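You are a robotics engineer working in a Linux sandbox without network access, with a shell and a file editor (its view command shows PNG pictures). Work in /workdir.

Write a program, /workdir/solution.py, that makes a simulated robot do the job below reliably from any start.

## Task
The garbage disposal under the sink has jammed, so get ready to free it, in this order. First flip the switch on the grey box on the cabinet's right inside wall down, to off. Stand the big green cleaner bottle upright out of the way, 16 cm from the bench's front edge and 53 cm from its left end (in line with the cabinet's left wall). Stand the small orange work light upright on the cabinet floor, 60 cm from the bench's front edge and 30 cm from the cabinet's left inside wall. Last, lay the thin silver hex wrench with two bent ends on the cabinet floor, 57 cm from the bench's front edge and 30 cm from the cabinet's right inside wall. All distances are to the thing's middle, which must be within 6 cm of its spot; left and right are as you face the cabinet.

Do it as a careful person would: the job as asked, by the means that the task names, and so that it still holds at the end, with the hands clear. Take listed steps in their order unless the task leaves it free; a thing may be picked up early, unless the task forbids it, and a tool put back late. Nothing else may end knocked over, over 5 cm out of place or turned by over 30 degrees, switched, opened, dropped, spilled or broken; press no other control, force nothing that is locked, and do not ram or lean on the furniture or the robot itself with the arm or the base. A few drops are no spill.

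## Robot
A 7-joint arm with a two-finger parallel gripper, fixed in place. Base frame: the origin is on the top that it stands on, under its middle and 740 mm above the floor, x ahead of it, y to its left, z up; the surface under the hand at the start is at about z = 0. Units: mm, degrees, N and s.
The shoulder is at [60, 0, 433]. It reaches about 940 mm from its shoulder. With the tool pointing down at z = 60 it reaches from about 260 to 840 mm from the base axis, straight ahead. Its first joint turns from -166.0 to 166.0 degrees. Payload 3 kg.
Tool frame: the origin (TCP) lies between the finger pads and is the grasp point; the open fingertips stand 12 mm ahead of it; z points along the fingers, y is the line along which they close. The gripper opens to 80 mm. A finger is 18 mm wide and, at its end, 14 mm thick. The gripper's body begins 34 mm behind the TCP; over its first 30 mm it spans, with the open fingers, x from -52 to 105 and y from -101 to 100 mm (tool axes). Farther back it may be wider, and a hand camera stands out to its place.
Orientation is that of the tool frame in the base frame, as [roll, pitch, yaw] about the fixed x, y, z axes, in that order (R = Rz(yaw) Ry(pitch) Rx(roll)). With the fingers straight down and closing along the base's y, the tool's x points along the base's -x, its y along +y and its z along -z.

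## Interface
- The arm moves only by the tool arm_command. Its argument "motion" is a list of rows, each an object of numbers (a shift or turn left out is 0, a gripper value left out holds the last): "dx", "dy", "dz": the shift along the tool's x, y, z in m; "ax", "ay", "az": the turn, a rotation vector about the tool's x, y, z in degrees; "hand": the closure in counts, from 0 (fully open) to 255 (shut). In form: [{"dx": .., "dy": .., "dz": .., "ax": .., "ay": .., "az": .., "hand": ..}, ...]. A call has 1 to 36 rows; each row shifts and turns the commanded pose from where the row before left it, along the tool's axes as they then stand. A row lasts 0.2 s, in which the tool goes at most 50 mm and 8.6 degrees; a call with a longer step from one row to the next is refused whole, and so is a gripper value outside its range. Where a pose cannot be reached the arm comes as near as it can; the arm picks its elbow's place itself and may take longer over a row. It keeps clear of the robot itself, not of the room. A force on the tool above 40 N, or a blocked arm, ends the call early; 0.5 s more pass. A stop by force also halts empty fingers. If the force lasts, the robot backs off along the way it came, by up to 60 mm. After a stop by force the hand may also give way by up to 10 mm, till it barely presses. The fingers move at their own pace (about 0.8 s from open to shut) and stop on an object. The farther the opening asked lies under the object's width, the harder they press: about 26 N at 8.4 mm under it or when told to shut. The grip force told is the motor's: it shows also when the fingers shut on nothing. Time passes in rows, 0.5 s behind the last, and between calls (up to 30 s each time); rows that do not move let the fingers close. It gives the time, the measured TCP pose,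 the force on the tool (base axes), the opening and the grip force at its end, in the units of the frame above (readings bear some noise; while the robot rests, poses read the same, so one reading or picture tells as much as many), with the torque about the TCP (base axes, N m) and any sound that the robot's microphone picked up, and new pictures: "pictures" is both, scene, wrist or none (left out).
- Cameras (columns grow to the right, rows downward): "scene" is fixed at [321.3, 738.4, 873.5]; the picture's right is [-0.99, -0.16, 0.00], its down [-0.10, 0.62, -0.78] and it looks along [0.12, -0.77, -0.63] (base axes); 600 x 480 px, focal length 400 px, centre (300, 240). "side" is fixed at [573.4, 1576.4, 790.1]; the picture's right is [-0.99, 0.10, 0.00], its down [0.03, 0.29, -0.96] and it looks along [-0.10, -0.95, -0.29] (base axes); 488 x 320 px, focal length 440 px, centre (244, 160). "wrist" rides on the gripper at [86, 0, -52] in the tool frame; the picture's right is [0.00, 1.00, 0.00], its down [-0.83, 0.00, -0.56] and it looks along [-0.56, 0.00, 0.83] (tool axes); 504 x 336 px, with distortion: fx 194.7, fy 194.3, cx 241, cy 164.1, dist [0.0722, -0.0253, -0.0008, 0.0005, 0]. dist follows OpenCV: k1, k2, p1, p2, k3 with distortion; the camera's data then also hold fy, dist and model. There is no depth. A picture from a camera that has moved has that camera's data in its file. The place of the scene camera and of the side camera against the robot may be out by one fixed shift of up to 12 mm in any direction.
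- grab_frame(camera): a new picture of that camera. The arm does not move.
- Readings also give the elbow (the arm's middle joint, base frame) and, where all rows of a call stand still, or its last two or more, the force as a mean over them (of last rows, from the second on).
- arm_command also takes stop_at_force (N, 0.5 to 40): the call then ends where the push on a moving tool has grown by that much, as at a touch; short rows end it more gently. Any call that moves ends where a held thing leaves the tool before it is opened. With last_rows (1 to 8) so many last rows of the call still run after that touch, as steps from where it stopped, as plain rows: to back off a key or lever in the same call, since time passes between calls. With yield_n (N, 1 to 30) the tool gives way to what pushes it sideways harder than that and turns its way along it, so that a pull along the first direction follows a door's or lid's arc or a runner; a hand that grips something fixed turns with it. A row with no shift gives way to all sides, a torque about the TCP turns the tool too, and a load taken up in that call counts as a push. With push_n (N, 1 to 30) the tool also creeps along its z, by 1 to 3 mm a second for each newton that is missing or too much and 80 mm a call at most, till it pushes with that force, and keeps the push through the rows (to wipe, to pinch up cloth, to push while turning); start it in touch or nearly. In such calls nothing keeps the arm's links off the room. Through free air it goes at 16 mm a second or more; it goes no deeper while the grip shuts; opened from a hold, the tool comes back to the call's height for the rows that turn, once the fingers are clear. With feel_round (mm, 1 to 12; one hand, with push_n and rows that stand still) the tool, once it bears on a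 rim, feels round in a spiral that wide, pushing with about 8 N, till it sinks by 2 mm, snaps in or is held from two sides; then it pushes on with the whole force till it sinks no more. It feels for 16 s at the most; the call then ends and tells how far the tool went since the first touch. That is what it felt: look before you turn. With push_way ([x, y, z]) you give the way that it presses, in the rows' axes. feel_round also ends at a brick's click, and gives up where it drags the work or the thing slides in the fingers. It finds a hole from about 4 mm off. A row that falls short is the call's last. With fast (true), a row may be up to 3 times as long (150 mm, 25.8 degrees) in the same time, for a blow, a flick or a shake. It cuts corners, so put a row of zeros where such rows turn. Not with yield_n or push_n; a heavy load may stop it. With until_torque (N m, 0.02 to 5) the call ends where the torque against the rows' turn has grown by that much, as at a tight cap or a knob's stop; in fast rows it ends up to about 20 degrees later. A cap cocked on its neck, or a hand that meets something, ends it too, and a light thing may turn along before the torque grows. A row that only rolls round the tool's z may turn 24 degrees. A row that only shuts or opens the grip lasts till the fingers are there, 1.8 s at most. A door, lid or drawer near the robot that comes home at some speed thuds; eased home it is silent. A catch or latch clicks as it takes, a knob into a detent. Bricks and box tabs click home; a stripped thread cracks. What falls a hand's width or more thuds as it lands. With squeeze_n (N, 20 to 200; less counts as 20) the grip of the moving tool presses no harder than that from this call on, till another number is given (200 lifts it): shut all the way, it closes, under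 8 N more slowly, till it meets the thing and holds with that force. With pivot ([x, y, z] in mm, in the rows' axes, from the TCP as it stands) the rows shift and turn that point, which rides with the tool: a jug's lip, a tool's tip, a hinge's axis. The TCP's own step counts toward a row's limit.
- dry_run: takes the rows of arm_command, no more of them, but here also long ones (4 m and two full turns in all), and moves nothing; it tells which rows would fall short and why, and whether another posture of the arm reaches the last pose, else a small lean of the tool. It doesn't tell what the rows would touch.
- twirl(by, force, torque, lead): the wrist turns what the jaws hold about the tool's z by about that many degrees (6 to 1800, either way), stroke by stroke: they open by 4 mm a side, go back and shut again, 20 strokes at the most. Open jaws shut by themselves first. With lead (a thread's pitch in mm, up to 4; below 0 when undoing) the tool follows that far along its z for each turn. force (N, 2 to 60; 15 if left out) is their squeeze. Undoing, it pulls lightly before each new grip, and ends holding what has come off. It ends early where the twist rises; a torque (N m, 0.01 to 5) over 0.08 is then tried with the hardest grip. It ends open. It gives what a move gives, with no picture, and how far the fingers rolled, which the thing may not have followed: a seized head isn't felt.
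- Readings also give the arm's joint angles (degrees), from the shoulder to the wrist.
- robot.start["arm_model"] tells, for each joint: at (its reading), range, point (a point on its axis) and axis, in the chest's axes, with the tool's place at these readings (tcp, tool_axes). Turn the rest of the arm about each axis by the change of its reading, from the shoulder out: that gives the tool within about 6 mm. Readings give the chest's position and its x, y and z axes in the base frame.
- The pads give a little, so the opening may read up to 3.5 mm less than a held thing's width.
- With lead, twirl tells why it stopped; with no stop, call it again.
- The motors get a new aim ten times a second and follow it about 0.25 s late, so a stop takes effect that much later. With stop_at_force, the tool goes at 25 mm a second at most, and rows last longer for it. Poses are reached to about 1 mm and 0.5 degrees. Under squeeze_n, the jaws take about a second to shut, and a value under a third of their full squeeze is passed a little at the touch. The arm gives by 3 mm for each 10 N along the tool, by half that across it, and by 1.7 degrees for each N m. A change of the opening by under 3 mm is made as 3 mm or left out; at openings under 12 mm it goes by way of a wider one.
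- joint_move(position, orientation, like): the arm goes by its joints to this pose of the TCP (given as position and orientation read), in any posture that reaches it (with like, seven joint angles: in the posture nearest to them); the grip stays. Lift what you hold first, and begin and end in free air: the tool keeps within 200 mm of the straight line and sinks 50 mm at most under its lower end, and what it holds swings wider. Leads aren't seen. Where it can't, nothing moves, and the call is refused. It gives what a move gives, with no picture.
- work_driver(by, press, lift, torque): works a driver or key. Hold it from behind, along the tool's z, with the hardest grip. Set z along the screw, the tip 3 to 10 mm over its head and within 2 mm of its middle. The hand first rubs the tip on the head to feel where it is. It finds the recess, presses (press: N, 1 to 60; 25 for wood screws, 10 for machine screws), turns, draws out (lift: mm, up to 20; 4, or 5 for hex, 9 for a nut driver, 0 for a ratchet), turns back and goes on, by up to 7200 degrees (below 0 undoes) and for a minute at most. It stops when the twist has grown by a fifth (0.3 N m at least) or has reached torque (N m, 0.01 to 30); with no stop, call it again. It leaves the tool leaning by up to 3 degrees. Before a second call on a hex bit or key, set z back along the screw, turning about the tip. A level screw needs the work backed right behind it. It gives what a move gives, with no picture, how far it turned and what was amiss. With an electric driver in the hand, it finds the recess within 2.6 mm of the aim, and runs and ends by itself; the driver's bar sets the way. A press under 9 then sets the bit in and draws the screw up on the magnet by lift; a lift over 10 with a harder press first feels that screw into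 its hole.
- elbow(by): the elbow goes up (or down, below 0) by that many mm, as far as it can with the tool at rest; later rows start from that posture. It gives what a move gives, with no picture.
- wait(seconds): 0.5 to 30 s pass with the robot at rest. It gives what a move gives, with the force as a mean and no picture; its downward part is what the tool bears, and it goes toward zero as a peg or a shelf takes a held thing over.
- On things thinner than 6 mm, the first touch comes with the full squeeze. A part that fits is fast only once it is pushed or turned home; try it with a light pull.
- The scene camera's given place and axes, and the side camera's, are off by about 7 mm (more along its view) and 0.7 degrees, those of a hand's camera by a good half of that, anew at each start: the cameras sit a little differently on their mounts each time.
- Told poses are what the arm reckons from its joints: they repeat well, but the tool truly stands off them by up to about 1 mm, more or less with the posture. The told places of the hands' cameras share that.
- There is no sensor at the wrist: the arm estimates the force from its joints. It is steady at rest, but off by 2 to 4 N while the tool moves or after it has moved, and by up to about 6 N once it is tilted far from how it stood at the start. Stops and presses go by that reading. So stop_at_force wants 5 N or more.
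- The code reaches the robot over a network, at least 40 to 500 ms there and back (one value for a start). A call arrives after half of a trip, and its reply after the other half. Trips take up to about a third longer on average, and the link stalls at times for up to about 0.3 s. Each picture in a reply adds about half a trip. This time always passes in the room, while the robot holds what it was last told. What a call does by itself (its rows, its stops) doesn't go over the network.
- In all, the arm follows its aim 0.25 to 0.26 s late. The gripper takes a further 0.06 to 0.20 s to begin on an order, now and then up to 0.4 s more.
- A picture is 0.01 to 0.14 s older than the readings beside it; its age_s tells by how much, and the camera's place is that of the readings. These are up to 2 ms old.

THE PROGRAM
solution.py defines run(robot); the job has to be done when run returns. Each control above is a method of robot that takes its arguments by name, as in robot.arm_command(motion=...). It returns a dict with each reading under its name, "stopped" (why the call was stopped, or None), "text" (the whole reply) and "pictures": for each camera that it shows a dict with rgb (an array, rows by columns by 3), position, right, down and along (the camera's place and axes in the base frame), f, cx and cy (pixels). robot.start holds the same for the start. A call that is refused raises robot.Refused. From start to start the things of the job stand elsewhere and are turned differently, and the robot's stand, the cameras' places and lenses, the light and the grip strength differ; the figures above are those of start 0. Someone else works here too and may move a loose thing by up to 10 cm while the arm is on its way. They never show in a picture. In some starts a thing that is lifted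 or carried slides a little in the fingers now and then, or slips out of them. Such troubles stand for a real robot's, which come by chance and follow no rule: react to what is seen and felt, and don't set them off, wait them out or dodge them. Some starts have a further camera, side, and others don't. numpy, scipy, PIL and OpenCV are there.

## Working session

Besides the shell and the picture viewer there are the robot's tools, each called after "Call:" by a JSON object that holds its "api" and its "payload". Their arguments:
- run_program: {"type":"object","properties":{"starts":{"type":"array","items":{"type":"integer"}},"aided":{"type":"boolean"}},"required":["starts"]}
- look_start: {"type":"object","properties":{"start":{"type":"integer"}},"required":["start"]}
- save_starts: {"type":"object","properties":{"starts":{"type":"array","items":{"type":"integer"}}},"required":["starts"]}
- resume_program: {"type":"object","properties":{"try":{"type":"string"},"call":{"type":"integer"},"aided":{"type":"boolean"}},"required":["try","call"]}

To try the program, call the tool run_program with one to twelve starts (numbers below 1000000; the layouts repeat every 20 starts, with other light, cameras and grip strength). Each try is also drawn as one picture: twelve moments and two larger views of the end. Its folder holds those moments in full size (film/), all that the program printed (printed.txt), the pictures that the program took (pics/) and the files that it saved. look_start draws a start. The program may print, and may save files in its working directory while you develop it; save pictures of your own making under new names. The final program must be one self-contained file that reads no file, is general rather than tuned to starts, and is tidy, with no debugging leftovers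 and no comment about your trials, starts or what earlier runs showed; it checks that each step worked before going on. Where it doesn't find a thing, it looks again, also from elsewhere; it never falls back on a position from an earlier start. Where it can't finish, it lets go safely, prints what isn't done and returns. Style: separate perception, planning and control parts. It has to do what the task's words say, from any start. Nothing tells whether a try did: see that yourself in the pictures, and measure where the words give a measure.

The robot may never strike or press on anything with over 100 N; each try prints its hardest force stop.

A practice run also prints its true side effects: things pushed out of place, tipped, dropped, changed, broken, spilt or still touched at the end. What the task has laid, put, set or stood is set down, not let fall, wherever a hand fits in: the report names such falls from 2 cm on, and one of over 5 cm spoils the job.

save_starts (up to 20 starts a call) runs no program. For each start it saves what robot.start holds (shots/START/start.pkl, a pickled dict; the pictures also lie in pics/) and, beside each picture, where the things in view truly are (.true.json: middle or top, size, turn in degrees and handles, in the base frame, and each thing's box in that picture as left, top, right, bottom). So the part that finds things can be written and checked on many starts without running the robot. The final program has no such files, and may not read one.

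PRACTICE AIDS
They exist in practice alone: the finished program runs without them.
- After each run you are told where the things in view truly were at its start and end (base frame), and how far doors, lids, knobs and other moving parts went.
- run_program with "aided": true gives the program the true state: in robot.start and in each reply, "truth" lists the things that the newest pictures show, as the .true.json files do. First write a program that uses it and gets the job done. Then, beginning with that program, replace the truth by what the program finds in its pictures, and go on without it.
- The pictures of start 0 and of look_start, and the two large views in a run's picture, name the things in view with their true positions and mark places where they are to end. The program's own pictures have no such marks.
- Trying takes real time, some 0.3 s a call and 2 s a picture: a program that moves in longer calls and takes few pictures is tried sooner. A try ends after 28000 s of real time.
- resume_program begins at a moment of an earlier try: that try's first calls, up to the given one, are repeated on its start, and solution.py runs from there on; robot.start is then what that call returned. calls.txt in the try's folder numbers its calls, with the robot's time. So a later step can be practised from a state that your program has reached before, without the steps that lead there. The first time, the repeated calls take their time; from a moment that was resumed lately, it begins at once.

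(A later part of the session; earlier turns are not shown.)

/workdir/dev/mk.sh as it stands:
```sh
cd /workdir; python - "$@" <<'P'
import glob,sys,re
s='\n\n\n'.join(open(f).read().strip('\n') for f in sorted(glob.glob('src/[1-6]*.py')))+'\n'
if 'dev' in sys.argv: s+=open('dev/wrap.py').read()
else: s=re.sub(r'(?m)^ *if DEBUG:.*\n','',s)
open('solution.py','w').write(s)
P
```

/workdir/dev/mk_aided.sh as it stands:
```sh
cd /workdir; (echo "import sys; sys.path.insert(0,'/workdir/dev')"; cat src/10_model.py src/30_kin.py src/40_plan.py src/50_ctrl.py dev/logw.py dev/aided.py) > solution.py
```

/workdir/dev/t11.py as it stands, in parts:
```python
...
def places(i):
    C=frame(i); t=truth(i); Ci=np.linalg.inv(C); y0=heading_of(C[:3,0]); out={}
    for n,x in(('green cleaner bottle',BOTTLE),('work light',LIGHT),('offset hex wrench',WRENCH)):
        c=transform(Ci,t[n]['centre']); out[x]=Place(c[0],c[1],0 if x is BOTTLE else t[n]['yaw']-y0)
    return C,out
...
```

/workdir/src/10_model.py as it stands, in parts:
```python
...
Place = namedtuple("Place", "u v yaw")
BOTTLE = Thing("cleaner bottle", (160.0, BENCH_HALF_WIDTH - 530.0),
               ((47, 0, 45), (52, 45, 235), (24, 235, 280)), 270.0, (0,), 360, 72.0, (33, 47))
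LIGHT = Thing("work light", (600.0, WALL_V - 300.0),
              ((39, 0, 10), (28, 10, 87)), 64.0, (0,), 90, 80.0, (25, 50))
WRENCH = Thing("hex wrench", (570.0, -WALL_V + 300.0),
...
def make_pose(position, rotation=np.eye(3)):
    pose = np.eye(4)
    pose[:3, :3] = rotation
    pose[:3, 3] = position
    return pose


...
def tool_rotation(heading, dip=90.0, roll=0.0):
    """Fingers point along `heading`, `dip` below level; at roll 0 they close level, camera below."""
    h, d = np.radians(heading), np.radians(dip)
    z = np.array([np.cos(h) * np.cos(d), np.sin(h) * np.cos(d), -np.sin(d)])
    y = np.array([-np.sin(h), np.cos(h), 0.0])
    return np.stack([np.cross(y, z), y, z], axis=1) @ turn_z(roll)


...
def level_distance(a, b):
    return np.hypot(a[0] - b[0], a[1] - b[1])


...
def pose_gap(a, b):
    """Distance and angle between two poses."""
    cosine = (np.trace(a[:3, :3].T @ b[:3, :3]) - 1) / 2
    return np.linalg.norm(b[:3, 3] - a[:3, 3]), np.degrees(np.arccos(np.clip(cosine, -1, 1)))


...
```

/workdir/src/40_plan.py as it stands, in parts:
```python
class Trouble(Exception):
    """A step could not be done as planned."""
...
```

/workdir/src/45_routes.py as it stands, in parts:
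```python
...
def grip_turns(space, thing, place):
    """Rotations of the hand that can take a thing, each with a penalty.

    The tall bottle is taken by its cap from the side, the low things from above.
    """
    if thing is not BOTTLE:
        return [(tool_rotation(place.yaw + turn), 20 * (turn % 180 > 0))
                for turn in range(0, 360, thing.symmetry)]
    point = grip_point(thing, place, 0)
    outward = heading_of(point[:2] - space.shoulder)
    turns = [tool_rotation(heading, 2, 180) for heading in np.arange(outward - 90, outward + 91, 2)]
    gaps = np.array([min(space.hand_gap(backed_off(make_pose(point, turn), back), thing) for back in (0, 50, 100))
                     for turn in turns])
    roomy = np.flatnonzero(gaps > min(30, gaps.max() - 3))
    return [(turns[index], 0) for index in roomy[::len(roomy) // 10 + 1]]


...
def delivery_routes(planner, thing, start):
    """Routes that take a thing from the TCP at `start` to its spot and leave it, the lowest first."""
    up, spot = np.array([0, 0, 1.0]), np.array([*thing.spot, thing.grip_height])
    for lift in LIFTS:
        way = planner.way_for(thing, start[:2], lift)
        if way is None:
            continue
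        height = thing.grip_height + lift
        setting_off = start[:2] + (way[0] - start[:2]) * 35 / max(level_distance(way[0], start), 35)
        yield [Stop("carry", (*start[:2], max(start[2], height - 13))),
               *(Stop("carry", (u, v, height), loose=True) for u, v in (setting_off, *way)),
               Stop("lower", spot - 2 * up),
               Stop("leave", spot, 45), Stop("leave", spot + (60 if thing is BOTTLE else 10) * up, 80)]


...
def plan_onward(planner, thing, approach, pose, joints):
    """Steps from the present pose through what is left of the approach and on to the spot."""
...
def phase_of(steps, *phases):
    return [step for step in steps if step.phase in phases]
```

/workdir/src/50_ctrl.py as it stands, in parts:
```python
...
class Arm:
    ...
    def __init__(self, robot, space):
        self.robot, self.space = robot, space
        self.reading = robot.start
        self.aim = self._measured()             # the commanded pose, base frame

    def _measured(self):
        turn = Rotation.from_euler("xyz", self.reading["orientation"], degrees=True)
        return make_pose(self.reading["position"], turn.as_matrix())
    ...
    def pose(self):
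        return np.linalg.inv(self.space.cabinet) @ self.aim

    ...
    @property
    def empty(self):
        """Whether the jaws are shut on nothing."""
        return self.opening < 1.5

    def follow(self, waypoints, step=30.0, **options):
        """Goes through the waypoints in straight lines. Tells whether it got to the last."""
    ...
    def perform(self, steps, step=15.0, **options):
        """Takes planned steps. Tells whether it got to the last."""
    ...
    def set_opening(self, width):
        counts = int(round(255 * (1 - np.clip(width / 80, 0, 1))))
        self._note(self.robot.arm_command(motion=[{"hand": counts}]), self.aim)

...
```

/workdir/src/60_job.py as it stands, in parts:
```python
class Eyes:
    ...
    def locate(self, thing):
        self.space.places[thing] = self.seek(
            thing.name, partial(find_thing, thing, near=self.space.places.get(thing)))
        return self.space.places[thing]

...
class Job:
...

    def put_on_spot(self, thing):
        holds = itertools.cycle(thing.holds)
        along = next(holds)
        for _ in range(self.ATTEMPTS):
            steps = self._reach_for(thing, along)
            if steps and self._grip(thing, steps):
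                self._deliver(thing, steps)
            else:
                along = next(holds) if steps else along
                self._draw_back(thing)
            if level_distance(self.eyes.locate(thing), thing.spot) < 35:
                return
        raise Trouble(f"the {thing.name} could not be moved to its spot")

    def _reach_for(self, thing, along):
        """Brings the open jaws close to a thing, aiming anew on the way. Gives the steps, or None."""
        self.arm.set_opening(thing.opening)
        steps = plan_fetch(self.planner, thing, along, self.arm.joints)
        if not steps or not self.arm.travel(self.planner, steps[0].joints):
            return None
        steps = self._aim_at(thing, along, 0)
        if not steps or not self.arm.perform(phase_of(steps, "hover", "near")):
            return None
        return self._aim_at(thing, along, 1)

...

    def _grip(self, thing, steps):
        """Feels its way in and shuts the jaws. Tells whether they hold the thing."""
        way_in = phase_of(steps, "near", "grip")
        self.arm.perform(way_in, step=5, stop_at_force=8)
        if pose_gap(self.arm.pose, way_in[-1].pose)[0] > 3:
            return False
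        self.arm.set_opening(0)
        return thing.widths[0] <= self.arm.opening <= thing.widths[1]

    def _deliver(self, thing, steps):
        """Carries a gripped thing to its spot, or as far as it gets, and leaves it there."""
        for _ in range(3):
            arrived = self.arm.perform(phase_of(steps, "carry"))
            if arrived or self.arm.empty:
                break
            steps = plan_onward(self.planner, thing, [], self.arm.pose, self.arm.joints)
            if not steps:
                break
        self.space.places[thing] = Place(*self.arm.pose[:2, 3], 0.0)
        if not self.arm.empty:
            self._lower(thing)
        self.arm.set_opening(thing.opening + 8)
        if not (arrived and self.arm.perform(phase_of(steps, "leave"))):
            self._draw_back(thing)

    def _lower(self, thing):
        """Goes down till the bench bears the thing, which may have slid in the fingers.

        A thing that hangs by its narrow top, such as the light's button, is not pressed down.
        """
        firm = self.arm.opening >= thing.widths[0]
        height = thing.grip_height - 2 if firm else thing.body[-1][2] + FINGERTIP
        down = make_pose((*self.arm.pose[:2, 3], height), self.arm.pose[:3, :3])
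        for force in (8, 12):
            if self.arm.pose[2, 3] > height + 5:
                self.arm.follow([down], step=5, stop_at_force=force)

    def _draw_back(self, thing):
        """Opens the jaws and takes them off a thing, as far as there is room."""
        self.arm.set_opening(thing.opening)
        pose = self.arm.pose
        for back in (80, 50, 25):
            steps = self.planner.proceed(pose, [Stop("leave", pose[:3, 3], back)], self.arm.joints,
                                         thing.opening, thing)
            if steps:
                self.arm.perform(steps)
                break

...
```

View /workdir/viz/a.png

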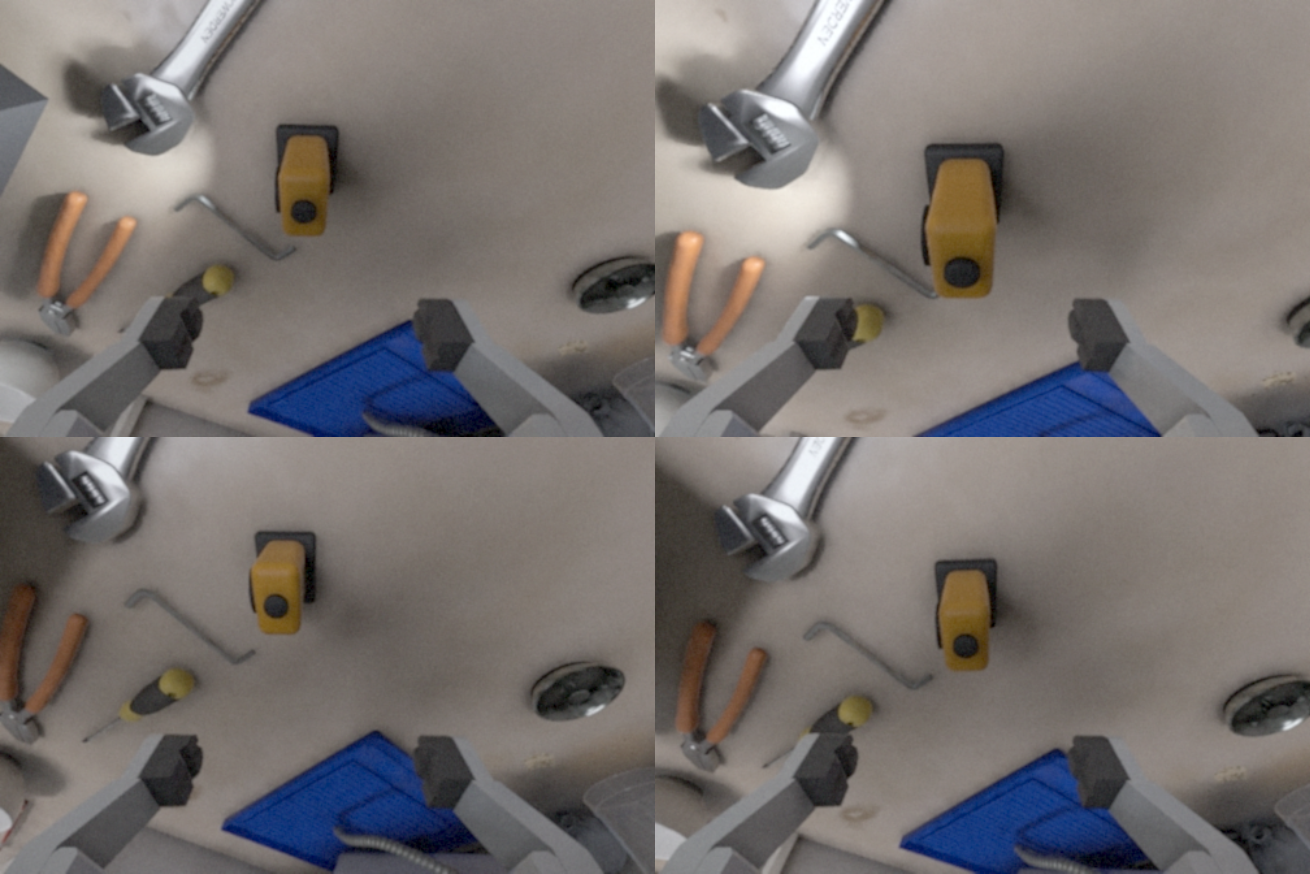

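```bash
cd /workdir; grep -A14 "=====" runs/015_start110/log.txt | cut -c1-160 | grep -E "#|===" ; python - <<'E'
def sub(f,a,b,n=1):
    s=open(f).read(); assert s.count(a)>=1,(f,a); open(f,'w').write(s.replace(a,b) if n==0 else s.replace(a,b,n))
f='src/60_job.py'
s=open(f).read(); a=s.index('    def put_on_spot'); b=s.index('    def _reach_for')
s=s[:a]+'''    def put_on_spot(self, thing):
        holds = itertools.cycle(thing.holds)
        along = next(holds)
        for _ in range(self.ATTEMPTS):
            steps = self._reach_for(thing, along)
            gripped = steps and self._grip(thing, steps)
            set_down = gripped and self._deliver(thing, steps)
            if not set_down:
                self._draw_back(thing)
            if level_distance(self.eyes.locate(thing), thing.spot) < 35 and set_down:
                return
            if steps and not gripped:
                along = next(holds)
        raise Trouble(f"the {thing.name} could not be set down on its spot")

'''+s[b:]
a=s.index('    def _grip'); b=s.index('    def _draw_back')
s=s[:a]+'''    def _grip(self, thing, steps):
        """Feels its way in and shuts the jaws. Tells whether they hold the thing."""
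        way_in = phase_of(steps, "near", "grip")
        self.arm.perform(way_in, step=5, stop_at_force=8)
        if pose_gap(self.arm.pose, way_in[-1].pose)[0] > 3:
            return False
        self.arm.set_opening(0)
        if not thing.widths[0] <= self.arm.opening <= thing.widths[1]:
            return False
        # Should the thing slip, jaws that shut no further can't catch a button on its top.
        self.arm.set_opening(self.arm.opening - 9)
        return self.arm.holding

    def _deliver(self, thing, steps):
        """Carries a gripped thing as far as it gets and lets it go. Tells whether that was at its spot."""
        for _ in range(3):
            arrived = self.arm.perform(phase_of(steps, "carry"))
            if arrived or not self.arm.holding:
                break
            steps = plan_onward(self.planner, thing, [], self.arm.pose, self.arm.joints)
            if not steps:
                break
        self.space.places[thing] = Place(*self.arm.pose[:2, 3], 0.0)
        self._lower(thing)
        set_down = arrived and self.arm.holding
        self.arm.set_opening(thing.opening + 8)
        if set_down:
            self.arm.perform(phase_of(steps, "leave"))
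        return set_down

    def _lower(self, thing):
        """Goes down till the bench bears the held thing, which may have slid in the fingers."""
        down = make_pose((*self.arm.pose[:2, 3], thing.grip_height - 2), self.arm.pose[:3, :3])
        for force in (8, 12):
            if self.arm.holding and self.arm.pose[2, 3] > thing.grip_height + 3:
                self.arm.follow([down], step=5, stop_at_force=force)

'''+s[b:]
open(f,'w').write(s)
f='src/50_ctrl.py'
sub(f,'''    def empty(self):
        """Whether the jaws are shut on nothing."""
        return self.opening < 1.5
''','''    def holding(self):
        """Whether something keeps the jaws from the opening they were asked for."""
        return self.opening > self.asked_opening + 2
''')
sub(f,'''base frame

''','''base frame
        self.asked_opening = self.opening

''')
sub(f,'''        counts = int(round(255 * (1 - np.clip(width / 80, 0, 1))))
''','''        self.asked_opening = np.clip(width, 0, 80)
        counts = int(round(255 * (1 - self.asked_opening / 80)))
''')
sub('src/10_model.py','64.0, (0,), 90','67.0, (0,), 90')
f='src/45_routes.py'
sub(f,'''    The tall bottle is taken by its cap from the side, the low things from above.
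    """
    if thing is not BOTTLE:
        return [(tool_rotation(place.yaw + turn), 20 * (turn % 180 > 0))
                for turn in range(0, 360, thing.symmetry)]''','''    The tall bottle is taken by its cap from the side, the low things from above; the light
    rather across its greater width, which keeps the fingers well away from its button.
    """
    if thing is not BOTTLE:
        return [(tool_rotation(place.yaw + turn), 300 * (thing is LIGHT and turn % 180 == 0))
                for turn in range(0, 360, thing.symmetry)]''')
sub(f,'''        height = thing.grip_height + lift
''','''        height = thing.grip_height + lift
        rise = height - 13 if thing is BOTTLE else height       # the forearm is close under the drawer
''')
sub(f,'max(start[2], height - 13)','max(start[2], rise)')
E
sh dev/mk.sh dev
```

```text
===== cleaner bottle
   # 31 plan_fetch  (49, 4, 'gap', 15.0, 'h', -151, 'top', 310)  2.7s
   # path (3, 38.0) [95.0, 36.1, -43.7, 127.1, -149.0, 54.7, 8.6] 0.1s
   # 38 find_thing cleaner bottle [720.5, 356.5, 0.0] [[1.0, 0.57, 0.99]] 0.3s
   # 38 plan_onward  (55, 4, 'gap', 14.0, 'h', -151, 'top', 310)  1.9s
   # 40 find_thing cleaner bottle [721.3, 355.7, 0.0] [[1.0, 0.55, 0.99]] 0.2s
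   # 40 plan_onward  (50, 4, 'gap', 14.0, 'h', -151, 'top', 310)  2.4s
===== work light
   # 56 plan_fetch  (24, 0, 'gap', 34.0, 'h', 50, 'top', 164)  1.2s
   # path (3, 34.0) [117.4, 40.4, -52.4, 127.9, 55.2, 38.8, -25.1] 0.1s
   # 62 find_thing work light [468.5, 230.9, 45.2] [[0.98, 0.7, 0.93]] 0.5s
   # 65 find_thing work light [468.7, 231.1, 43.0] [[0.98, 0.67, 0.84]] 0.4s
   # 66 plan_fetch  (21, 0, 'gap', 47.0, 'h', 43, 'top', 164)  0.9s
   # path (2, 33.0) [110.6, 33.1, -51.4, 137.2, 53.2, 32.2, -27.3] 0.0s
   # 68 find_thing work light [469.2, 231.1, 43.0] [[0.97, 0.84, 0.91]] 0.6s
   # 68 plan_onward  (26, 0, 'gap', 47.0, 'h', 43, 'top', 164)  0.3s
   # 70 find_thing work light [469.0, 232.1, 47.3] [[0.99, 0.86, 0.93]] 1.2s
===== hex wrench
   # 78 plan_fetch  (26, 0, 'gap', 13.0, 'h', 72, 'top', 114)  1.4s
   # path (3, 42.0) [115.1, 31.8, -49.1, 158.2, 90.6, 23.5, -91.9] 0.0s
   # 81 find_thing hex wrench [400.3, 67.3, 73.8] [[0.63]] 0.4s
   # 81 plan_onward  (31, 0, 'gap', 13.0, 'h', 74, 'top', 114)  0.5s
   # 83 find_thing hex wrench [401.1, 65.8, 70.2] [[0.64]] 0.4s
   # 83 plan_onward  (26, 0, 'gap', 13.0, 'h', 70, 'top', 54)  0.4s
```

Call:
{"api": "run_program", "payload": {"starts": [109,100,112,113,114,115,116,117,118,119]}}

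```text
start 109: the program ran to its end; ended at 181 s after 105 calls; force stops 0; side effects: none; picture: runs/016_start109/film.png
truly, at the start (base frame, mm): green cleaner bottle middle [602.0, 505.0, 138.0], turned 142.0 degrees; bench front strip top [5.0, 150.0, 0.0], turned -90.0 degrees; work light middle [276.0, 272.0, 41.0], turned 136.0 degrees; sink cabinet floor top [480.0, 50.0, 0.0], turned -90.0 degrees; offset hex wrench middle [285.0, 167.0, 3.0], turned 176.0 degrees; white bottle cap middle [602.0, 505.0, 270.0], turned 142.0 degrees; left cabinet door middle [357.0, 828.0, 307.0], turned to 177.0 degrees (shut 0.0, open 178.0)
truly, at the end (base frame, mm): disposal switch middle [467.0, -239.0, 294.0], turned to -25.0 degrees (shut -25.0, open 25.0); green cleaner bottle middle [44.0, 586.0, 138.0], turned 178.0 degrees; bench front strip top [5.0, 150.0, 0.0], turned -90.0 degrees; work light middle [478.0, 288.0, 41.0], turned 135.0 degrees; sink cabinet floor top [480.0, 50.0, 0.0], turned -90.0 degrees; offset hex wrench middle [453.0, 9.0, 3.0], turned -157.0 degrees
truly, parts that move: left cabinet door turns from 0 (shut) to 178 (open) degrees: 177 at the start, 177 to 177 on the way, 177 at the end; work light button slides from 0 (shut) to 3 (open) mm: -0 at the start, -0 to -0 on the way, -0 at the end; disposal switch turns from -25 (shut) to 25 (open) degrees: 25 at the start, -25 to 25 on the way, -25 at the end; tank temperature dial turns from -70 (shut) to 70 (open) degrees: 0 at the start, 0 to 0 on the way, 0 at the end; right cabinet door turns from 0 (shut) to 178 (open) degrees: 177 at the start, 177 to 177 on the way, 177 at the end; strap clasp turns from 0 (shut) to 90 (open) degrees: 0 at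 the start, 0 to 0 on the way, 0 at the end; extinguisher strap turns from 0 (shut) to 115 (open) degrees: 0 at the start, 0 to 0 on the way, 0 at the end; spray bottle trigger turns from 0 (shut) to 20 (open) degrees: -0 at the start, -0 to -0 on the way, -0 at the end
The switch is off and all three things are on their spots.

start 100: the program ran to its end; ended at 212 s after 113 calls; force stops 0; side effects: none; picture: runs/016_start100/film.png
truly, at the start (base frame, mm): disposal switch middle [197.0, -464.0, 306.0], turned to 25.0 degrees (shut -25.0, open 25.0); green cleaner bottle middle [818.0, -33.0, 138.0], turned 97.0 degrees; bench front strip top [145.0, 138.0, 0.0], turned -135.0 degrees; work light middle [498.0, 84.0, 41.0], turned -107.0 degrees; sink cabinet floor top [410.0, -269.0, 0.0], turned -135.0 degrees; offset hex wrench middle [375.0, -7.0, 3.0], turned -123.0 degrees
truly, at the end (base frame, mm): disposal switch middle [197.0, -464.0, 294.0], turned to -25.0 degrees (shut -25.0, open 25.0); green cleaner bottle middle [474.0, 406.0, 138.0], turned 101.0 degrees; bench front strip top [145.0, 138.0, 0.0], turned -135.0 degrees; work light middle [578.0, -99.0, 41.0], turned -107.0 degrees; sink cabinet floor top [410.0, -269.0, 0.0], turned -135.0 degrees; offset hex wrench middle [360.0, -276.0, 3.0], turned -122.0 degrees
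truly, parts that move: disposal switch turns from -25 (shut) to 25 (open) degrees: 25 at the start, -25 to 25 on the way, -25 at the end; work light button slides from 0 (shut) to 3 (open) mm: -0 at the start, -0 to -0 on the way, -0 at the end; tank temperature dial turns from -70 (shut) to 70 (open) degrees: 0 at the start, 0 to 0 on the way, 0 at the end; right cabinet door turns from 0 (shut) to 178 (open) degrees: 177 at the start, 177 to 177 on the way, 177 at the end; left cabinet door turns from 0 (shut) to 178 (open) degrees: 177 at the start, 177 to 177 on the way, 177 at the end; strap clasp turns from 0 (shut) to 90 (open) degrees: 0 at the start, 0 to 0 on the way, 0 at the end; extinguisher strap turns from 0 (shut) to 115 (open) degrees: 0 at the start, 0 to 0 on the way, 0 at the end; spray bottle trigger turns from 0 (shut) to 20 (open) degrees: -0 at the start, -0 to -0 on the way, -0 at the end
The switch is off and all three things are on their spots.

start 112: the program ran to its end; ended at 281 s after 134 calls; force stops 0; side effects: none; picture: runs/016_start112/film.png
truly, at the start (base frame, mm): green cleaner bottle middle [747.0, -104.0, 138.0], turned 97.0 degrees; work light middle [492.0, 33.0, 41.0], turned -130.0 degrees; sink cabinet floor top [339.0, -339.0, 0.0], turned -135.0 degrees; offset hex wrench middle [289.0, -85.0, 3.0], turned 40.0 degrees
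truly, at the end (base frame, mm): disposal switch middle [126.0, -535.0, 294.0], turned to -25.0 degrees (shut -25.0, open 25.0); green cleaner bottle middle [406.0, 355.0, 138.0], turned 31.0 degrees; work light middle [505.0, -172.0, 41.0], turned -131.0 degrees; sink cabinet floor top [339.0, -339.0, 0.0], turned -135.0 degrees; offset hex wrench middle [288.0, -349.0, 3.0], turned 43.0 degrees
truly, parts that move: work light button slides from 0 (shut) to 3 (open) mm: -0 at the start, -0 to -0 on the way, -0 at the end; disposal switch turns from -25 (shut) to 25 (open) degrees: 25 at the start, -25 to 25 on the way, -25 at the end; tank temperature dial turns from -70 (shut) to 70 (open) degrees: 0 at the start, 0 to 0 on the way, 0 at the end; right cabinet door turns from 0 (shut) to 178 (open) degrees: 177 at the start, 177 to 177 on the way, 177 at the end; left cabinet door turns from 0 (shut) to 178 (open) degrees: 177 at the start, 177 to 177 on the way, 177 at the end; strap clasp turns from 0 (shut) to 90 (open) degrees: 0 at the start, 0 to 0 on the way, 0 at the end; extinguisher strap turns from 0 (shut) to 115 (open) degrees: 0 at the start, 0 to 0 on the way, 0 at the end
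The switch is off and all three things are on their spots.

start 113: the program ran to its end; ended at 205 s after 117 calls; force stops 0; side effects: none; picture: runs/016_start113/film.png
truly, at the start (base frame, mm): green cleaner bottle middle [747.0, -104.0, 138.0], turned 97.0 degrees; work light middle [455.0, 18.0, 41.0], turned -53.0 degrees; sink cabinet floor top [339.0, -339.0, 0.0], turned -135.0 degrees; offset hex wrench middle [330.0, -30.0, 3.0], turned -143.0 degrees; white bottle cap middle [747.0, -104.0, 270.0], turned 97.0 degrees; work light button middle [455.0, 18.0, 85.0], slid to -0.0 (shut 0.0, open 3.0)
truly, at the end (base frame, mm): disposal switch middle [126.0, -535.0, 294.0], turned to -24.9 degrees (shut -25.0, open 25.0); green cleaner bottle middle [398.0, 345.0, 138.0], turned 62.0 degrees; work light middle [508.0, -173.0, 41.0], turned -77.0 degrees; sink cabinet floor top [339.0, -339.0, 0.0], turned -135.0 degrees; offset hex wrench middle [286.0, -350.0, 3.0], turned -148.0 degrees
truly, parts that move: work light button slides from 0 (shut) to 3 (open) mm: -0 at the start, -0 to -0 on the way, -0 at the end; disposal switch turns from -25 (shut) to 25 (open) degrees: 25 at the start, -24.9 to 25 on the way, -24.9 at the end; tank temperature dial turns from -70 (shut) to 70 (open) degrees: 0 at the start, 0 to 0 on the way, 0 at the end; right cabinet door turns from 0 (shut) to 178 (open) degrees: 177 at the start, 177 to 177 on the way, 177 at the end; hot stop valve turns from 0 (shut) to 90 (open) degrees: 90 at the start, 90 to 90 on the way, 90 at the end; left cabinet door turns from 0 (shut) to 178 (open) degrees: 177 at the start, 177 to 177 on the way, 177 at the end; strap clasp turns from 0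 (shut) to 90 (open) degrees: 0 at the start, 0 to 0 on the way, 0 at the end; extinguisher strap turns from 0 (shut) to 115 (open) degrees: 0 at the start, 0 to 0 on the way, 0 at the end
The switch is off and all three things are on their spots.

start 114: the program ran to its end; ended at 213 s after 109 calls; force stops 0; side effects: none; picture: runs/016_start114/film.png
truly, at the start (base frame, mm): disposal switch middle [126.0, -535.0, 306.0], turned to 25.0 degrees (shut -25.0, open 25.0); green cleaner bottle middle [747.0, -104.0, 138.0], turned 97.0 degrees; work light middle [483.0, 33.0, 41.0], turned 8.0 degrees; sink cabinet floor top [339.0, -339.0, 0.0], turned -135.0 degrees; offset hex wrench middle [299.0, -64.0, 3.0], turned -150.0 degrees; white bottle cap middle [747.0, -104.0, 270.0], turned 97.0 degrees; work light button middle [483.0, 33.0, 85.0], slid to -0.0 (shut 0.0, open 3.0)
truly, at the end (base frame, mm): disposal switch middle [126.0, -535.0, 294.0], turned to -24.9 degrees (shut -25.0, open 25.0); green cleaner bottle middle [402.0, 350.0, 138.0], turned 30.0 degrees; work light middle [504.0, -171.0, 41.0], turned 10.0 degrees; sink cabinet floor top [339.0, -339.0, 0.0], turned -135.0 degrees; offset hex wrench middle [285.0, -353.0, 3.0], turned -142.0 degrees; white bottle cap middle [402.0, 350.0, 270.0], turned 30.0 degrees; sponge middle [428.0, 145.0, 16.0]; adjustable spanner middle [283.0, 42.0, 8.0], turned -135.0 degrees; work light button middle [504.0, -171.0, 85.0], slid to -0.0 (shut 0.0, open 3.0)
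truly, parts that move: disposal switch turns from -25 (shut) to 25 (open) degrees: 25 at the start, -24.9 to 25 on the way, -24.9 at the end; work light button slides from 0 (shut) to 3 (open) mm: -0 at the start, -0 to -0 on the way, -0 at the end; tank temperature dial turns from -70 (shut) to 70 (open) degrees: 0 at the start, 0 to 0 on the way, 0 at the end; right cabinet door turns from 0 (shut) to 178 (open) degrees: 177 at the start, 177 to 177 on the way, 177 at the end; left cabinet door turns from 0 (shut) to 178 (open) degrees: 177 at the start, 177 to 177 on the way, 177 at the end; strap clasp turns from 0 (shut) to 90 (open) degrees: 0 at the start, 0 to 0 on the way, 0 at the end; extinguisher strap turns from 0 (shut) to 115 (open) degrees: 0 at the start, 0 to 0 on the way, 0 at the end; spray bottle trigger turns from 0 (shut) to 20 (open) degrees: -0 at the start, -0 to -0 on the way, -0 at the end
The switch is off and all three things are on their spots.

start 115: the program ran to its end; ended at 177 s after 93 calls; force stops 0; side effects: none; picture: runs/016_start115/film.png
truly, at the start (base frame, mm): disposal switch middle [467.0, -289.0, 306.0], turned to 25.0 degrees (shut -25.0, open 25.0); green cleaner bottle middle [602.0, 455.0, 138.0], turned 142.0 degrees; work light middle [344.0, 431.0, 41.0], turned 25.0 degrees; sink cabinet floor top [480.0, 0.0, 0.0], turned -90.0 degrees; offset hex wrench middle [277.0, 178.0, 3.0], turned -121.0 degrees
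truly, at the end (base frame, mm): disposal switch middle [467.0, -289.0, 294.0], turned to -25.0 degrees (shut -25.0, open 25.0); green cleaner bottle middle [46.0, 543.0, 138.0], turned -175.0 degrees; work light middle [480.0, 240.0, 41.0], turned 43.0 degrees; sink cabinet floor top [480.0, 0.0, 0.0], turned -90.0 degrees; offset hex wrench middle [447.0, -46.0, 3.0], turned -121.0 degrees
truly, parts that move: disposal switch turns from -25 (shut) to 25 (open) degrees: 25 at the start, -25 to 25 on the way, -25 at the end; work light button slides from 0 (shut) to 3 (open) mm: -0 at the start, -0 to -0 on the way, -0 at the end; tank temperature dial turns from -70 (shut) to 70 (open) degrees: 0 at the start, 0 to 0 on the way, 0 at the end; right cabinet door turns from 0 (shut) to 178 (open) degrees: 177 at the start, 177 to 177 on the way, 177 at the end; strap clasp turns from 0 (shut) to 90 (open) degrees: 0 at the start, 0 to 0 on the way, 0 at the end; extinguisher strap turns from 0 (shut) to 115 (open) degrees: 0 at the start, 0 to 0 on the way, 0 at the end; left cabinet door turns from 0 (shut) to 178 (open) degrees: 177 at the start, 177 to 177 on the way, 177 at the end; spray bottle trigger turns from 0 (shut) to 20 (open) degrees: -0 at the start, -0 to -0 on the way, -0 at the end
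The switch is off and all three things are on their spots.

start 116: the program ran to its end; ended at 218 s after 113 calls; force stops 0; side effects: none; picture: runs/016_start116/film.png
truly, at the start (base frame, mm): green cleaner bottle middle [602.0, 455.0, 138.0], turned 142.0 degrees; work light middle [324.0, 353.0, 41.0], turned -140.0 degrees; sink cabinet floor top [480.0, 0.0, 0.0], turned -90.0 degrees; offset hex wrench middle [290.0, 181.0, 3.0], turned 89.0 degrees; work light button middle [324.0, 353.0, 85.0], slid to -0.0 (shut 0.0, open 3.0); white bottle cap middle [602.0, 455.0, 270.0], turned 142.0 degrees
truly, at the end (base frame, mm): disposal switch middle [467.0, -289.0, 294.0], turned to -25.0 degrees (shut -25.0, open 25.0); green cleaner bottle middle [42.0, 531.0, 138.0], turned 149.0 degrees; work light middle [479.0, 240.0, 41.0], turned -139.0 degrees; sink cabinet floor top [480.0, 0.0, 0.0], turned -90.0 degrees; offset hex wrench middle [450.0, -45.0, 3.0], turned 92.0 degrees
truly, parts that move: work light button slides from 0 (shut) to 3 (open) mm: -0 at the start, -0 to -0 on the way, -0 at the end; disposal switch turns from -25 (shut) to 25 (open) degrees: 25 at the start, -25 to 25 on the way, -25 at the end; tank temperature dial turns from -70 (shut) to 70 (open) degrees: 0 at the start, 0 to 0 on the way, 0 at the end; right cabinet door turns from 0 (shut) to 178 (open) degrees: 177 at the start, 177 to 177 on the way, 177 at the end; left cabinet door turns from 0 (shut) to 178 (open) degrees: 177 at the start, 177 to 177 on the way, 177 at the end; strap clasp turns from 0 (shut) to 90 (open) degrees: 0 at the start, 0 to 0 on the way, 0 at the end; extinguisher strap turns from 0 (shut) to 115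 (open) degrees: 0 at the start, 0 to 0 on the way, 0 at the end; spray bottle trigger turns from 0 (shut) to 20 (open) degrees: -0 at the start, -0 to -0 on the way, -0 at the end
The switch is off and all three things are on their spots.

start 117: the program ran to its end; ended at 198 s after 97 calls; force stops 0; side effects: none; picture: runs/016_start117/film.png
truly, at the start (base frame, mm): green cleaner bottle middle [747.0, -104.0, 138.0], turned 97.0 degrees; bench front strip top [74.0, 67.0, 0.0], turned -135.0 degrees; work light middle [511.0, 64.0, 41.0], turned 107.0 degrees; sink cabinet floor top [339.0, -339.0, 0.0], turned -135.0 degrees; offset hex wrench middle [352.0, -44.0, 3.0], turned 122.0 degrees
truly, at the end (base frame, mm): disposal switch middle [126.0, -535.0, 294.0], turned to -25.0 degrees (shut -25.0, open 25.0); green cleaner bottle middle [406.0, 349.0, 138.0], turned 43.0 degrees; bench front strip top [74.0, 67.0, 0.0], turned -135.0 degrees; work light middle [505.0, -172.0, 41.0], turned 95.0 degrees; sink cabinet floor top [339.0, -339.0, 0.0], turned -135.0 degrees; offset hex wrench middle [288.0, -352.0, 3.0], turned 134.0 degrees
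truly, parts that move: work light button slides from 0 (shut) to 3 (open) mm: -0 at the start, -0 to -0 on the way, -0 at the end; disposal switch turns from -25 (shut) to 25 (open) degrees: 25 at the start, -25 to 25 on the way, -25 at the end; tank temperature dial turns from -70 (shut) to 70 (open) degrees: 0 at the start, 0 to 0 on the way, 0 at the end; right cabinet door turns from 0 (shut) to 178 (open) degrees: 177 at the start, 177 to 177 on the way, 177 at the end; strap clasp turns from 0 (shut) to 90 (open) degrees: 0 at the start, 0 to 0 on the way, 0 at the end; extinguisher strap turns from 0 (shut) to 115 (open) degrees: 0 at the start, 0 to 0 on the way, 0 at the end; left cabinet door turns from 0 (shut) to 178 (open) degrees: 177 at the start, 177 to 177 on the way, 177 at the end; spray bottle trigger turns from 0 (shut) to 20 (open) degrees: -0 at the start, -0 to -0 on the way, -0 at the end
The switch is off and all three things are on their spots.

start 118: the program ran to its end; ended at 186 s after 102 calls; force stops 0; side effects: none; picture: runs/016_start118/film.png
truly, at the start (base frame, mm): disposal switch middle [467.0, -289.0, 306.0], turned to 25.0 degrees (shut -25.0, open 25.0); green cleaner bottle middle [602.0, 455.0, 138.0], turned 142.0 degrees; work light middle [323.0, 424.0, 41.0], turned -73.0 degrees; sink cabinet floor top [480.0, 0.0, 0.0], turned -90.0 degrees; offset hex wrench middle [284.0, 163.0, 3.0], turned -49.0 degrees
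truly, at the end (base frame, mm): disposal switch middle [467.0, -289.0, 294.0], turned to -25.0 degrees (shut -25.0, open 25.0); green cleaner bottle middle [42.0, 538.0, 138.0], turned -170.0 degrees; work light middle [481.0, 238.0, 41.0], turned -85.0 degrees; sink cabinet floor top [480.0, 0.0, 0.0], turned -90.0 degrees; offset hex wrench middle [452.0, -43.0, 3.0], turned -35.0 degrees
truly, parts that move: disposal switch turns from -25 (shut) to 25 (open) degrees: 25 at the start, -25 to 25 on the way, -25 at the end; work light button slides from 0 (shut) to 3 (open) mm: -0 at the start, -0 to -0 on the way, -0 at the end; tank temperature dial turns from -70 (shut) to 70 (open) degrees: 0 at the start, 0 to 0 on the way, 0 at the end; right cabinet door turns from 0 (shut) to 178 (open) degrees: 177 at the start, 177 to 177 on the way, 177 at the end; left cabinet door turns from 0 (shut) to 178 (open) degrees: 177 at the start, 177 to 177 on the way, 177 at the end; strap clasp turns from 0 (shut) to 90 (open) degrees: 0 at the start, 0 to 0 on the way, 0 at the end; extinguisher strap turns from 0 (shut) to 115 (open) degrees: 0 at the start, 0 to 0 on the way, 0 at the end; spray bottle trigger turns from 0 (shut) to 20 (open) degrees: -0 at the start, -0 to -0 on the way, -0 at the end
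The switch is off and all three things are on their spots.

start 119: the program ran to its end; ended at 261 s after 140 calls; force stops 0; side effects: none; picture: runs/016_start119/film.png
truly, at the start (base frame, mm): disposal switch middle [126.0, -535.0, 306.0], turned to 25.0 degrees (shut -25.0, open 25.0); green cleaner bottle middle [747.0, -104.0, 138.0], turned 97.0 degrees; work light middle [425.0, -30.0, 41.0], turned -51.0 degrees; sink cabinet floor top [339.0, -339.0, 0.0], turned -135.0 degrees; offset hex wrench middle [304.0, -78.0, 3.0], turned -123.0 degrees; work light button middle [425.0, -30.0, 85.0], slid to -0.0 (shut 0.0, open 3.0)
truly, at the end (base frame, mm): disposal switch middle [126.0, -535.0, 294.0], turned to -24.9 degrees (shut -25.0, open 25.0); green cleaner bottle middle [398.0, 340.0, 138.0], turned 113.0 degrees; work light middle [504.0, -172.0, 41.0], turned -64.0 degrees; sink cabinet floor top [339.0, -339.0, 0.0], turned -135.0 degrees; offset hex wrench middle [279.0, -352.0, 3.0], turned -126.0 degrees
truly, parts that move: disposal switch turns from -25 (shut) to 25 (open) degrees: 25 at the start, -24.9 to 25 on the way, -24.9 at the end; work light button slides from 0 (shut) to 3 (open) mm: -0 at the start, -0 to -0 on the way, -0 at the end; tank temperature dial turns from -70 (shut) to 70 (open) degrees: 0 at the start, 0 to 0 on the way, 0 at the end; right cabinet door turns from 0 (shut) to 178 (open) degrees: 177 at the start, 177 to 177 on the way, 177 at the end; left cabinet door turns from 0 (shut) to 178 (open) degrees: 177 at the start, 177 to 177 on the way, 177 at the end; strap clasp turns from 0 (shut) to 90 (open) degrees: 0 at the start, 0 to 0 on the way, 0 at the end; extinguisher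 strap turns from 0 (shut) to 115 (open) degrees: 0 at the start, 0 to 0 on the way, 0 at the end; spray bottle trigger turns from 0 (shut) to 20 (open) degrees: -0 at the start, -0 to -0 on the way, -0 at the end
The switch is off and all three things are on their spots.
```

```bash
cd /workdir/dev; python ev.py 016; grep -A22 "===== work light" ../runs/016_start109/log.txt | cut -c1-200 | tail -16;  for s in 112 119; do echo $s; grep -E "# [0-9]+ (find_thing|plan_f)|=====|left" ../runs/016_start$s/log.txt | cut -c1-130; done
```

```text
100 (4,2,0.0)0.59 (1,0,-0.2)0.45 b(-5,-3) b(-1,2) b(-2,2) b(-15,-0) b(-14,-0) b(-15,-2) gap 13.0 path 30.0 fetches 6 presses 1 clicks 1
       36 arm_c t 67.5 [698.7, 339.1, 309.8] q [46, 46, -49, 109, -151, 41, 13] F [1.4, 0.4, -0.5] w 33.0 0.1 ['stopped in row 6: the held thing left the tool; the commanded pos
109 (-1,4,-0.4)0.6 (-0,-2,0.2)0.55 b(4,6) b(2,0) b(1,1) gap 13.0 path 27.0 fetches 4 presses 1 clicks 1
       64 arm_c t 114.6 [463.6, 139.8, 107.3] q [87, 29, -29, 146, 62, 16, -46] F [-0.6, 0.2, -0.9] w 40.0 0.0 ['stopped in row 11: the held thing left the tool; the commanded p
112 (-1,-3,-0.1)0.72 (1,-4,0.2)0.57 b(-3,3) b(1,2) b(2,3) b(1,3) b(1,2) gap 12.0 path -3.0 fetches 8 presses 1 clicks 1
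          # 31 plan_onward  NOPLAN  0.1s
113 (1,-1,-0.2)0.67 (1,-4,-0.3)0.51 b(6,6) b(-4,4) b(-0,8) b(-4,5) b(-6,4) b(-4,3) b(-4,4) b(-4,4) b(-3,4) gap 13.0 path 5.0 fetches 6 presses 1 clicks 1
          # 11 find_switch  None [[0.2]] 0.5s
          # 14 find_switch  None [[-1.0]] 0.5s
          # 40 plan_onward  NOPLAN  0.1s
          # 46 plan_onward  NOPLAN  0.1s
          # 52 plan_onward  NOPLAN  0.1s
114 (-1,-2,0.2)0.7 (-0,-6,0.3)0.55 b(4,5) b(3,5) b(3,4) b(5,4) b(3,4) b(3,4) gap 11.0 path -0.0 fetches 5 presses 1 clicks 1
          # 35 plan_onward  NOPLAN  0.1s
          # 105 find_thing hex wrench None [[0.0]] 0.4s
          # 107 find_thing hex wrench None [[0.0]] 0.3s
115 (2,1,-0.5)0.61 (2,0,-0.5)0.61 b(2,3) b(-4,2) b(-3,2) gap 12.0 path -6.0 fetches 3 presses 1 clicks 1
116 (6,-0,0.6)0.61 (1,-2,0.1)0.55 b(-3,1) b(0,3) b(0,2) gap 12.0 path 30.0 fetches 5 presses 1 clicks 1
117 (1,-5,0.2)0.54 (-1,-5,-0.2)0.55 b(-8,-4) b(-0,5) b(-1,5) gap 8.0 path 33.0 fetches 4 presses 1 clicks 1
118 (1,2,-0.3)0.64 (1,-2,-0.3)0.47 b(-8,-4) b(-3,2) b(-3,2) gap 11.0 path -15.0 fetches 4 presses 1 clicks 1
119 (6,2,0.5)0.64 (-3,-7,-0.1)0.46 b(-7,0) b(3,8) b(1,7) gap 8.0 path -3.0 fetches 7 presses 1 clicks 1
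          # 11 find_switch  None [[0.21]] 0.5s
          # 14 find_switch  None [[-1.0]] 0.4s
   # 60 find_thing work light [397.7, 126.0, -44.7] [[0.99, 0.71, 0.95]] 0.4s
   # 60 plan_onward  (24, 0, 'gap', 36.0, 'h', 45, 'top', 107)  0.5s
61 arm_c t 109.5 [397.7, 125.7, 67.2] q [84, 34, -16, 147, 87, 8, -62] F [1.5, 0.9, 0.6] w 80.0 0.0 
62 arm_c t 111.2 [397.2, 125.8, 67.3] q [84, 34, -16, 147, 87, 8, -62] F [0.0, 0.9, 2.3] w 49.9 41.9 
63 arm_c t 111.9 [397.2, 125.8, 67.3] q [84, 34, -16, 147, 87, 8, -62] F [-0.1, 0.9, 2.3] w 49.9 41.8 
64 arm_c t 114.6 [463.6, 139.8, 107.3] q [87, 29, -29, 146, 62, 16, -46] F [-0.6, 0.2, -0.9] w 40.0 0.0 ['stopped in row 11: the held thing left the tool; the commanded pose is now the measured on']
65 arm_c t 115.8 [463.5, 139.6, 107.2] q [87, 29, -29, 146, 62, 16, -46] F [-0.6, 0.3, -1.1] w 80.0 0.1 
66 arm_c t 116.6 [463.5, 139.6, 107.2] q [87, 29, -29, 146, 62, 16, -46] F [-0.6, 0.4, -1.0] w 80.0 0.0 
67 arm_c t 118.8 [463.4, 139.5, 186.7] q [106, 14, -54, 154, 33, 21, -24] F [1.5, 0.5, -1.2] w 80.0 0.1 
   # 68 find_thing work light [435.5, 141.0, -44.6] [[0.95, 0.65, 0.91]] 0.9s
69 arm_c t 120.1 [463.1, 139.9, 187.0] q [106, 14, -54, 154, 33, 21, -24] F [0.8, 0.9, -1.1] w 80.0 0.0 
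   # 69 plan_fetch  (21, 0, 'gap', 35.0, 'h', 45, 'top', 167)  0.9s
   # path (2, 69.0) [103.5, 15.7, -45.9, 155.5, 40.6, 17.4, -26.1] 0.0s
   # 71 find_thing work light [435.6, 141.5, -45.3] [[0.99, 0.7, 0.91]] 0.5s
   # 71 plan_onward  (26, 0, 'gap', 33.0, 'h', 45, 'top', 167)  0.4s
72 arm_c t 125.3 [435.8, 141.2, 116.6] q [86, 25, -26, 151, 57, 12, -39] F [0.3, 1.2, 1.9] w 80.0 0.1 
112
   # 8 find_thing cleaner bottle [719.3, 358.3, 0.0] [[1.0, 0.74, 0.86]] 0.8s
   # 9 find_thing work light [447.4, 278.1, 92.5] [[0.95, 0.69, 0.76]] 0.6s
   # 10 find_thing hex wrench [382.6, 48.9, 85.0] [[0.6]] 2.2s
===== cleaner bottle
   # 25 plan_fetch  (51, 3, 'gap', 15.0, 'h', -150, 'top', 310)  3.7s
   # 31 find_thing cleaner bottle [723.4, 356.7, 0.0] [[1.0, 0.66, 0.88]] 0.2s
   # 34 find_thing cleaner bottle [723.6, 358.0, 0.0] [[1.0, 0.72, 0.92]] 0.3s
   # 35 plan_fetch  (51, 3, 'gap', 12.0, 'h', -152, 'top', 310)  3.0s
   # 37 find_thing cleaner bottle [723.2, 357.6, 0.0] [[1.0, 0.66, 0.89]] 0.2s
   # 39 find_thing cleaner bottle [723.3, 357.0, 0.0] [[1.0, 0.57, 1.0]] 0.2s
   # 52 find_thing cleaner bottle [160.2, 442.0, 0.0] [[1.0, 0.47, 0.99]] 0.2s
===== work light
   # 53 plan_fetch  (23, 0, 'gap', 52.0, 'h', 2, 'top', 167)  1.1s
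   # 59 find_thing work light [447.5, 274.5, -88.5] [[0.98, 0.8, 0.93]] 0.4s
   # 61 find_thing work light [447.8, 274.8, 95.3] [[0.99, 0.8, 0.93]] 0.7s
   # 66 find_thing work light [447.1, 274.2, -87.6] [[0.99, 0.8, 0.93]] 0.4s
   # 67 plan_fetch  (23, 0, 'gap', 52.0, 'h', 2, 'top', 167)  2.2s
   # 69 find_thing work light [447.1, 274.2, -87.7] [[0.97, 0.8, 0.93]] 0.6s
   # 71 find_thing work light [447.8, 274.4, -84.1] [[0.98, 0.79, 0.94]] 0.6s
   # 76 find_thing work light [447.5, 274.4, 94.7] [[0.99, 0.8, 0.94]] 1.1s
   # 77 plan_fetch  (23, 0, 'gap', 52.0, 'h', 5, 'top', 167)  1.1s
   # 79 find_thing work light [447.2, 274.4, -85.2] [[0.98, 0.77, 0.93]] 0.6s
   # 81 find_thing work light [448.2, 274.1, 92.2] [[0.98, 0.81, 0.92]] 0.7s
   # 86 find_thing work light [447.3, 274.1, -87.5] [[0.98, 0.8, 0.94]] 0.5s
   # 87 plan_fetch  (23, 0, 'gap', 52.0, 'h', 3, 'top', 167)  1.5s
   # 89 find_thing work light [447.1, 274.1, -87.9] [[0.98, 0.8, 0.91]] 0.6s
   # 91 find_thing work light [447.4, 274.4, -84.8] [[0.98, 0.8, 0.93]] 0.5s
   # 96 find_thing work light [446.5, 274.1, -85.9] [[0.98, 0.8, 0.92]] 0.4s
   # 97 plan_fetch  (23, 0, 'gap', 52.0, 'h', 4, 'top', 167)  0.7s
   # 99 find_thing work light [446.3, 273.8, -86.6] [[0.98, 0.78, 0.9]] 0.4s
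   # 101 find_thing work light [446.3, 273.8, -86.2] [[0.98, 0.79, 0.92]] 0.4s
   # 109 find_thing work light [600.2, 138.9, -86.3] [[0.98, 0.82, 0.92]] 0.5s
===== hex wrench
   # 110 plan_fetch  (25, 0, 'gap', 13.0, 'h', -95, 'top', 114)  0.9s
   # 113 find_thing hex wrench [386.8, 50.2, 84.6] [[0.59]] 0.5s
   # 115 find_thing hex wrench [386.8, 49.1, 87.7] [[0.53]] 0.5s
   # 123 find_thing hex wrench [571.1, -138.6, 88.1] [[0.71]] 0.5s
   # 130 find_thing cleaner bottle [156.0, 440.0, 0.0] [[1.0, 0.57, 0.98]] 0.2s
   # 133 find_thing work light [599.4, 139.4, 96.1] [[0.94, 0.75, 0.64]] 0.4s
   # 134 find_thing hex wrench [568.2, -138.7, 87.7] [[0.76]] 0.4s
119
   # 8 find_thing cleaner bottle [715.0, 355.3, 0.0] [[1.0, 0.71, 0.98]] 0.8s
   # 9 find_thing work light [440.5, 186.2, -3.5] [[0.93, 0.62, 0.75]] 1.2s
   # 10 find_thing hex wrench [386.8, 65.7, 101.6] [[0.67]] 5.8s
===== cleaner bottle
   # 30 plan_fetch  (41, 3, 'gap', 15.0, 'h', -152, 'top', 310)  2.8s
   # 37 find_thing cleaner bottle [724.6, 362.5, 0.0] [[1.0, 0.63, 0.99]] 0.8s
   # 39 find_thing cleaner bottle [723.1, 362.3, 0.0] [[1.0, 0.54, 0.99]] 0.2s
   # 53 find_thing cleaner bottle [162.8, 428.5, 0.0] [[1.0, 0.5, 0.99]] 0.2s
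===== work light
   # 54 plan_fetch  (21, 0, 'gap', 28.0, 'h', -94, 'top', 167)  1.0s
   # 61 find_thing work light [443.9, 186.4, -7.9] [[0.98, 0.65, 0.91]] 0.5s
   # 63 find_thing work light [443.9, 185.6, -8.0] [[0.98, 0.68, 0.92]] 0.5s
   # 68 find_thing work light [443.5, 186.3, -11.1] [[0.98, 0.67, 0.89]] 0.5s
   # 69 plan_fetch  (21, 0, 'gap', 36.0, 'h', -101, 'top', 167)  1.0s
   # 72 find_thing work light [444.1, 186.3, -9.5] [[0.98, 0.63, 0.92]] 0.4s
   # 74 find_thing work light [443.2, 185.7, -9.4] [[0.98, 0.66, 0.92]] 0.6s
   # 79 find_thing work light [442.8, 186.0, -9.3] [[0.98, 0.63, 0.93]] 0.6s
   # 80 plan_fetch  (21, 0, 'gap', 37.0, 'h', -99, 'top', 167)  1.0s
   # 82 find_thing work light [442.7, 186.3, -10.0] [[0.98, 0.63, 0.92]] 0.4s
   # 84 find_thing work light [442.9, 185.8, -8.1] [[0.98, 0.66, 0.93]] 0.7s
   # 89 find_thing work light [442.6, 185.1, -7.7] [[0.98, 0.67, 0.91]] 0.6s
   # 90 plan_fetch  (21, 0, 'gap', 32.0, 'h', -98, 'top', 167)  1.0s
   # 92 find_thing work light [442.5, 185.8, -8.0] [[0.99, 0.65, 0.9]] 0.6s
   # 94 find_thing work light [442.5, 185.7, -8.3] [[0.99, 0.67, 0.92]] 0.5s
   # 99 find_thing work light [442.2, 185.4, -7.7] [[0.98, 0.66, 0.91]] 0.5s
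   # 100 plan_fetch  (21, 0, 'gap', 26.0, 'h', -98, 'top', 167)  1.0s
   # 103 find_thing work light [442.5, 186.9, -7.7] [[0.97, 0.64, 0.94]] 0.5s
   # 105 find_thing work light [442.4, 184.8, -7.6] [[0.98, 0.67, 0.92]] 0.5s
   # 113 find_thing work light [599.5, 142.3, -20.1] [[0.98, 0.65, 0.9]] 0.5s
===== hex wrench
   # 114 plan_fetch  (26, 0, 'gap', 13.0, 'h', -78, 'top', 114)  1.2s
   # 118 find_thing hex wrench [393.2, 68.9, 102.7] [[0.7]] 0.4s
   # 120 find_thing hex wrench [392.7, 70.9, 104.7] [[0.57]] 0.3s
   # 128 find_thing hex wrench [569.4, -143.6, 96.4] [[0.75]] 0.4s
   # 136 find_thing cleaner bottle [164.3, 425.9, 0.0] [[1.0, 0.62, 0.99]] 0.2s
   # 139 find_thing work light [594.8, 140.7, -10.7] [[0.93, 0.66, 0.62]] 0.3s
   # 140 find_thing hex wrench [561.6, -146.0, 98.1] [[0.62]] 0.5s
```

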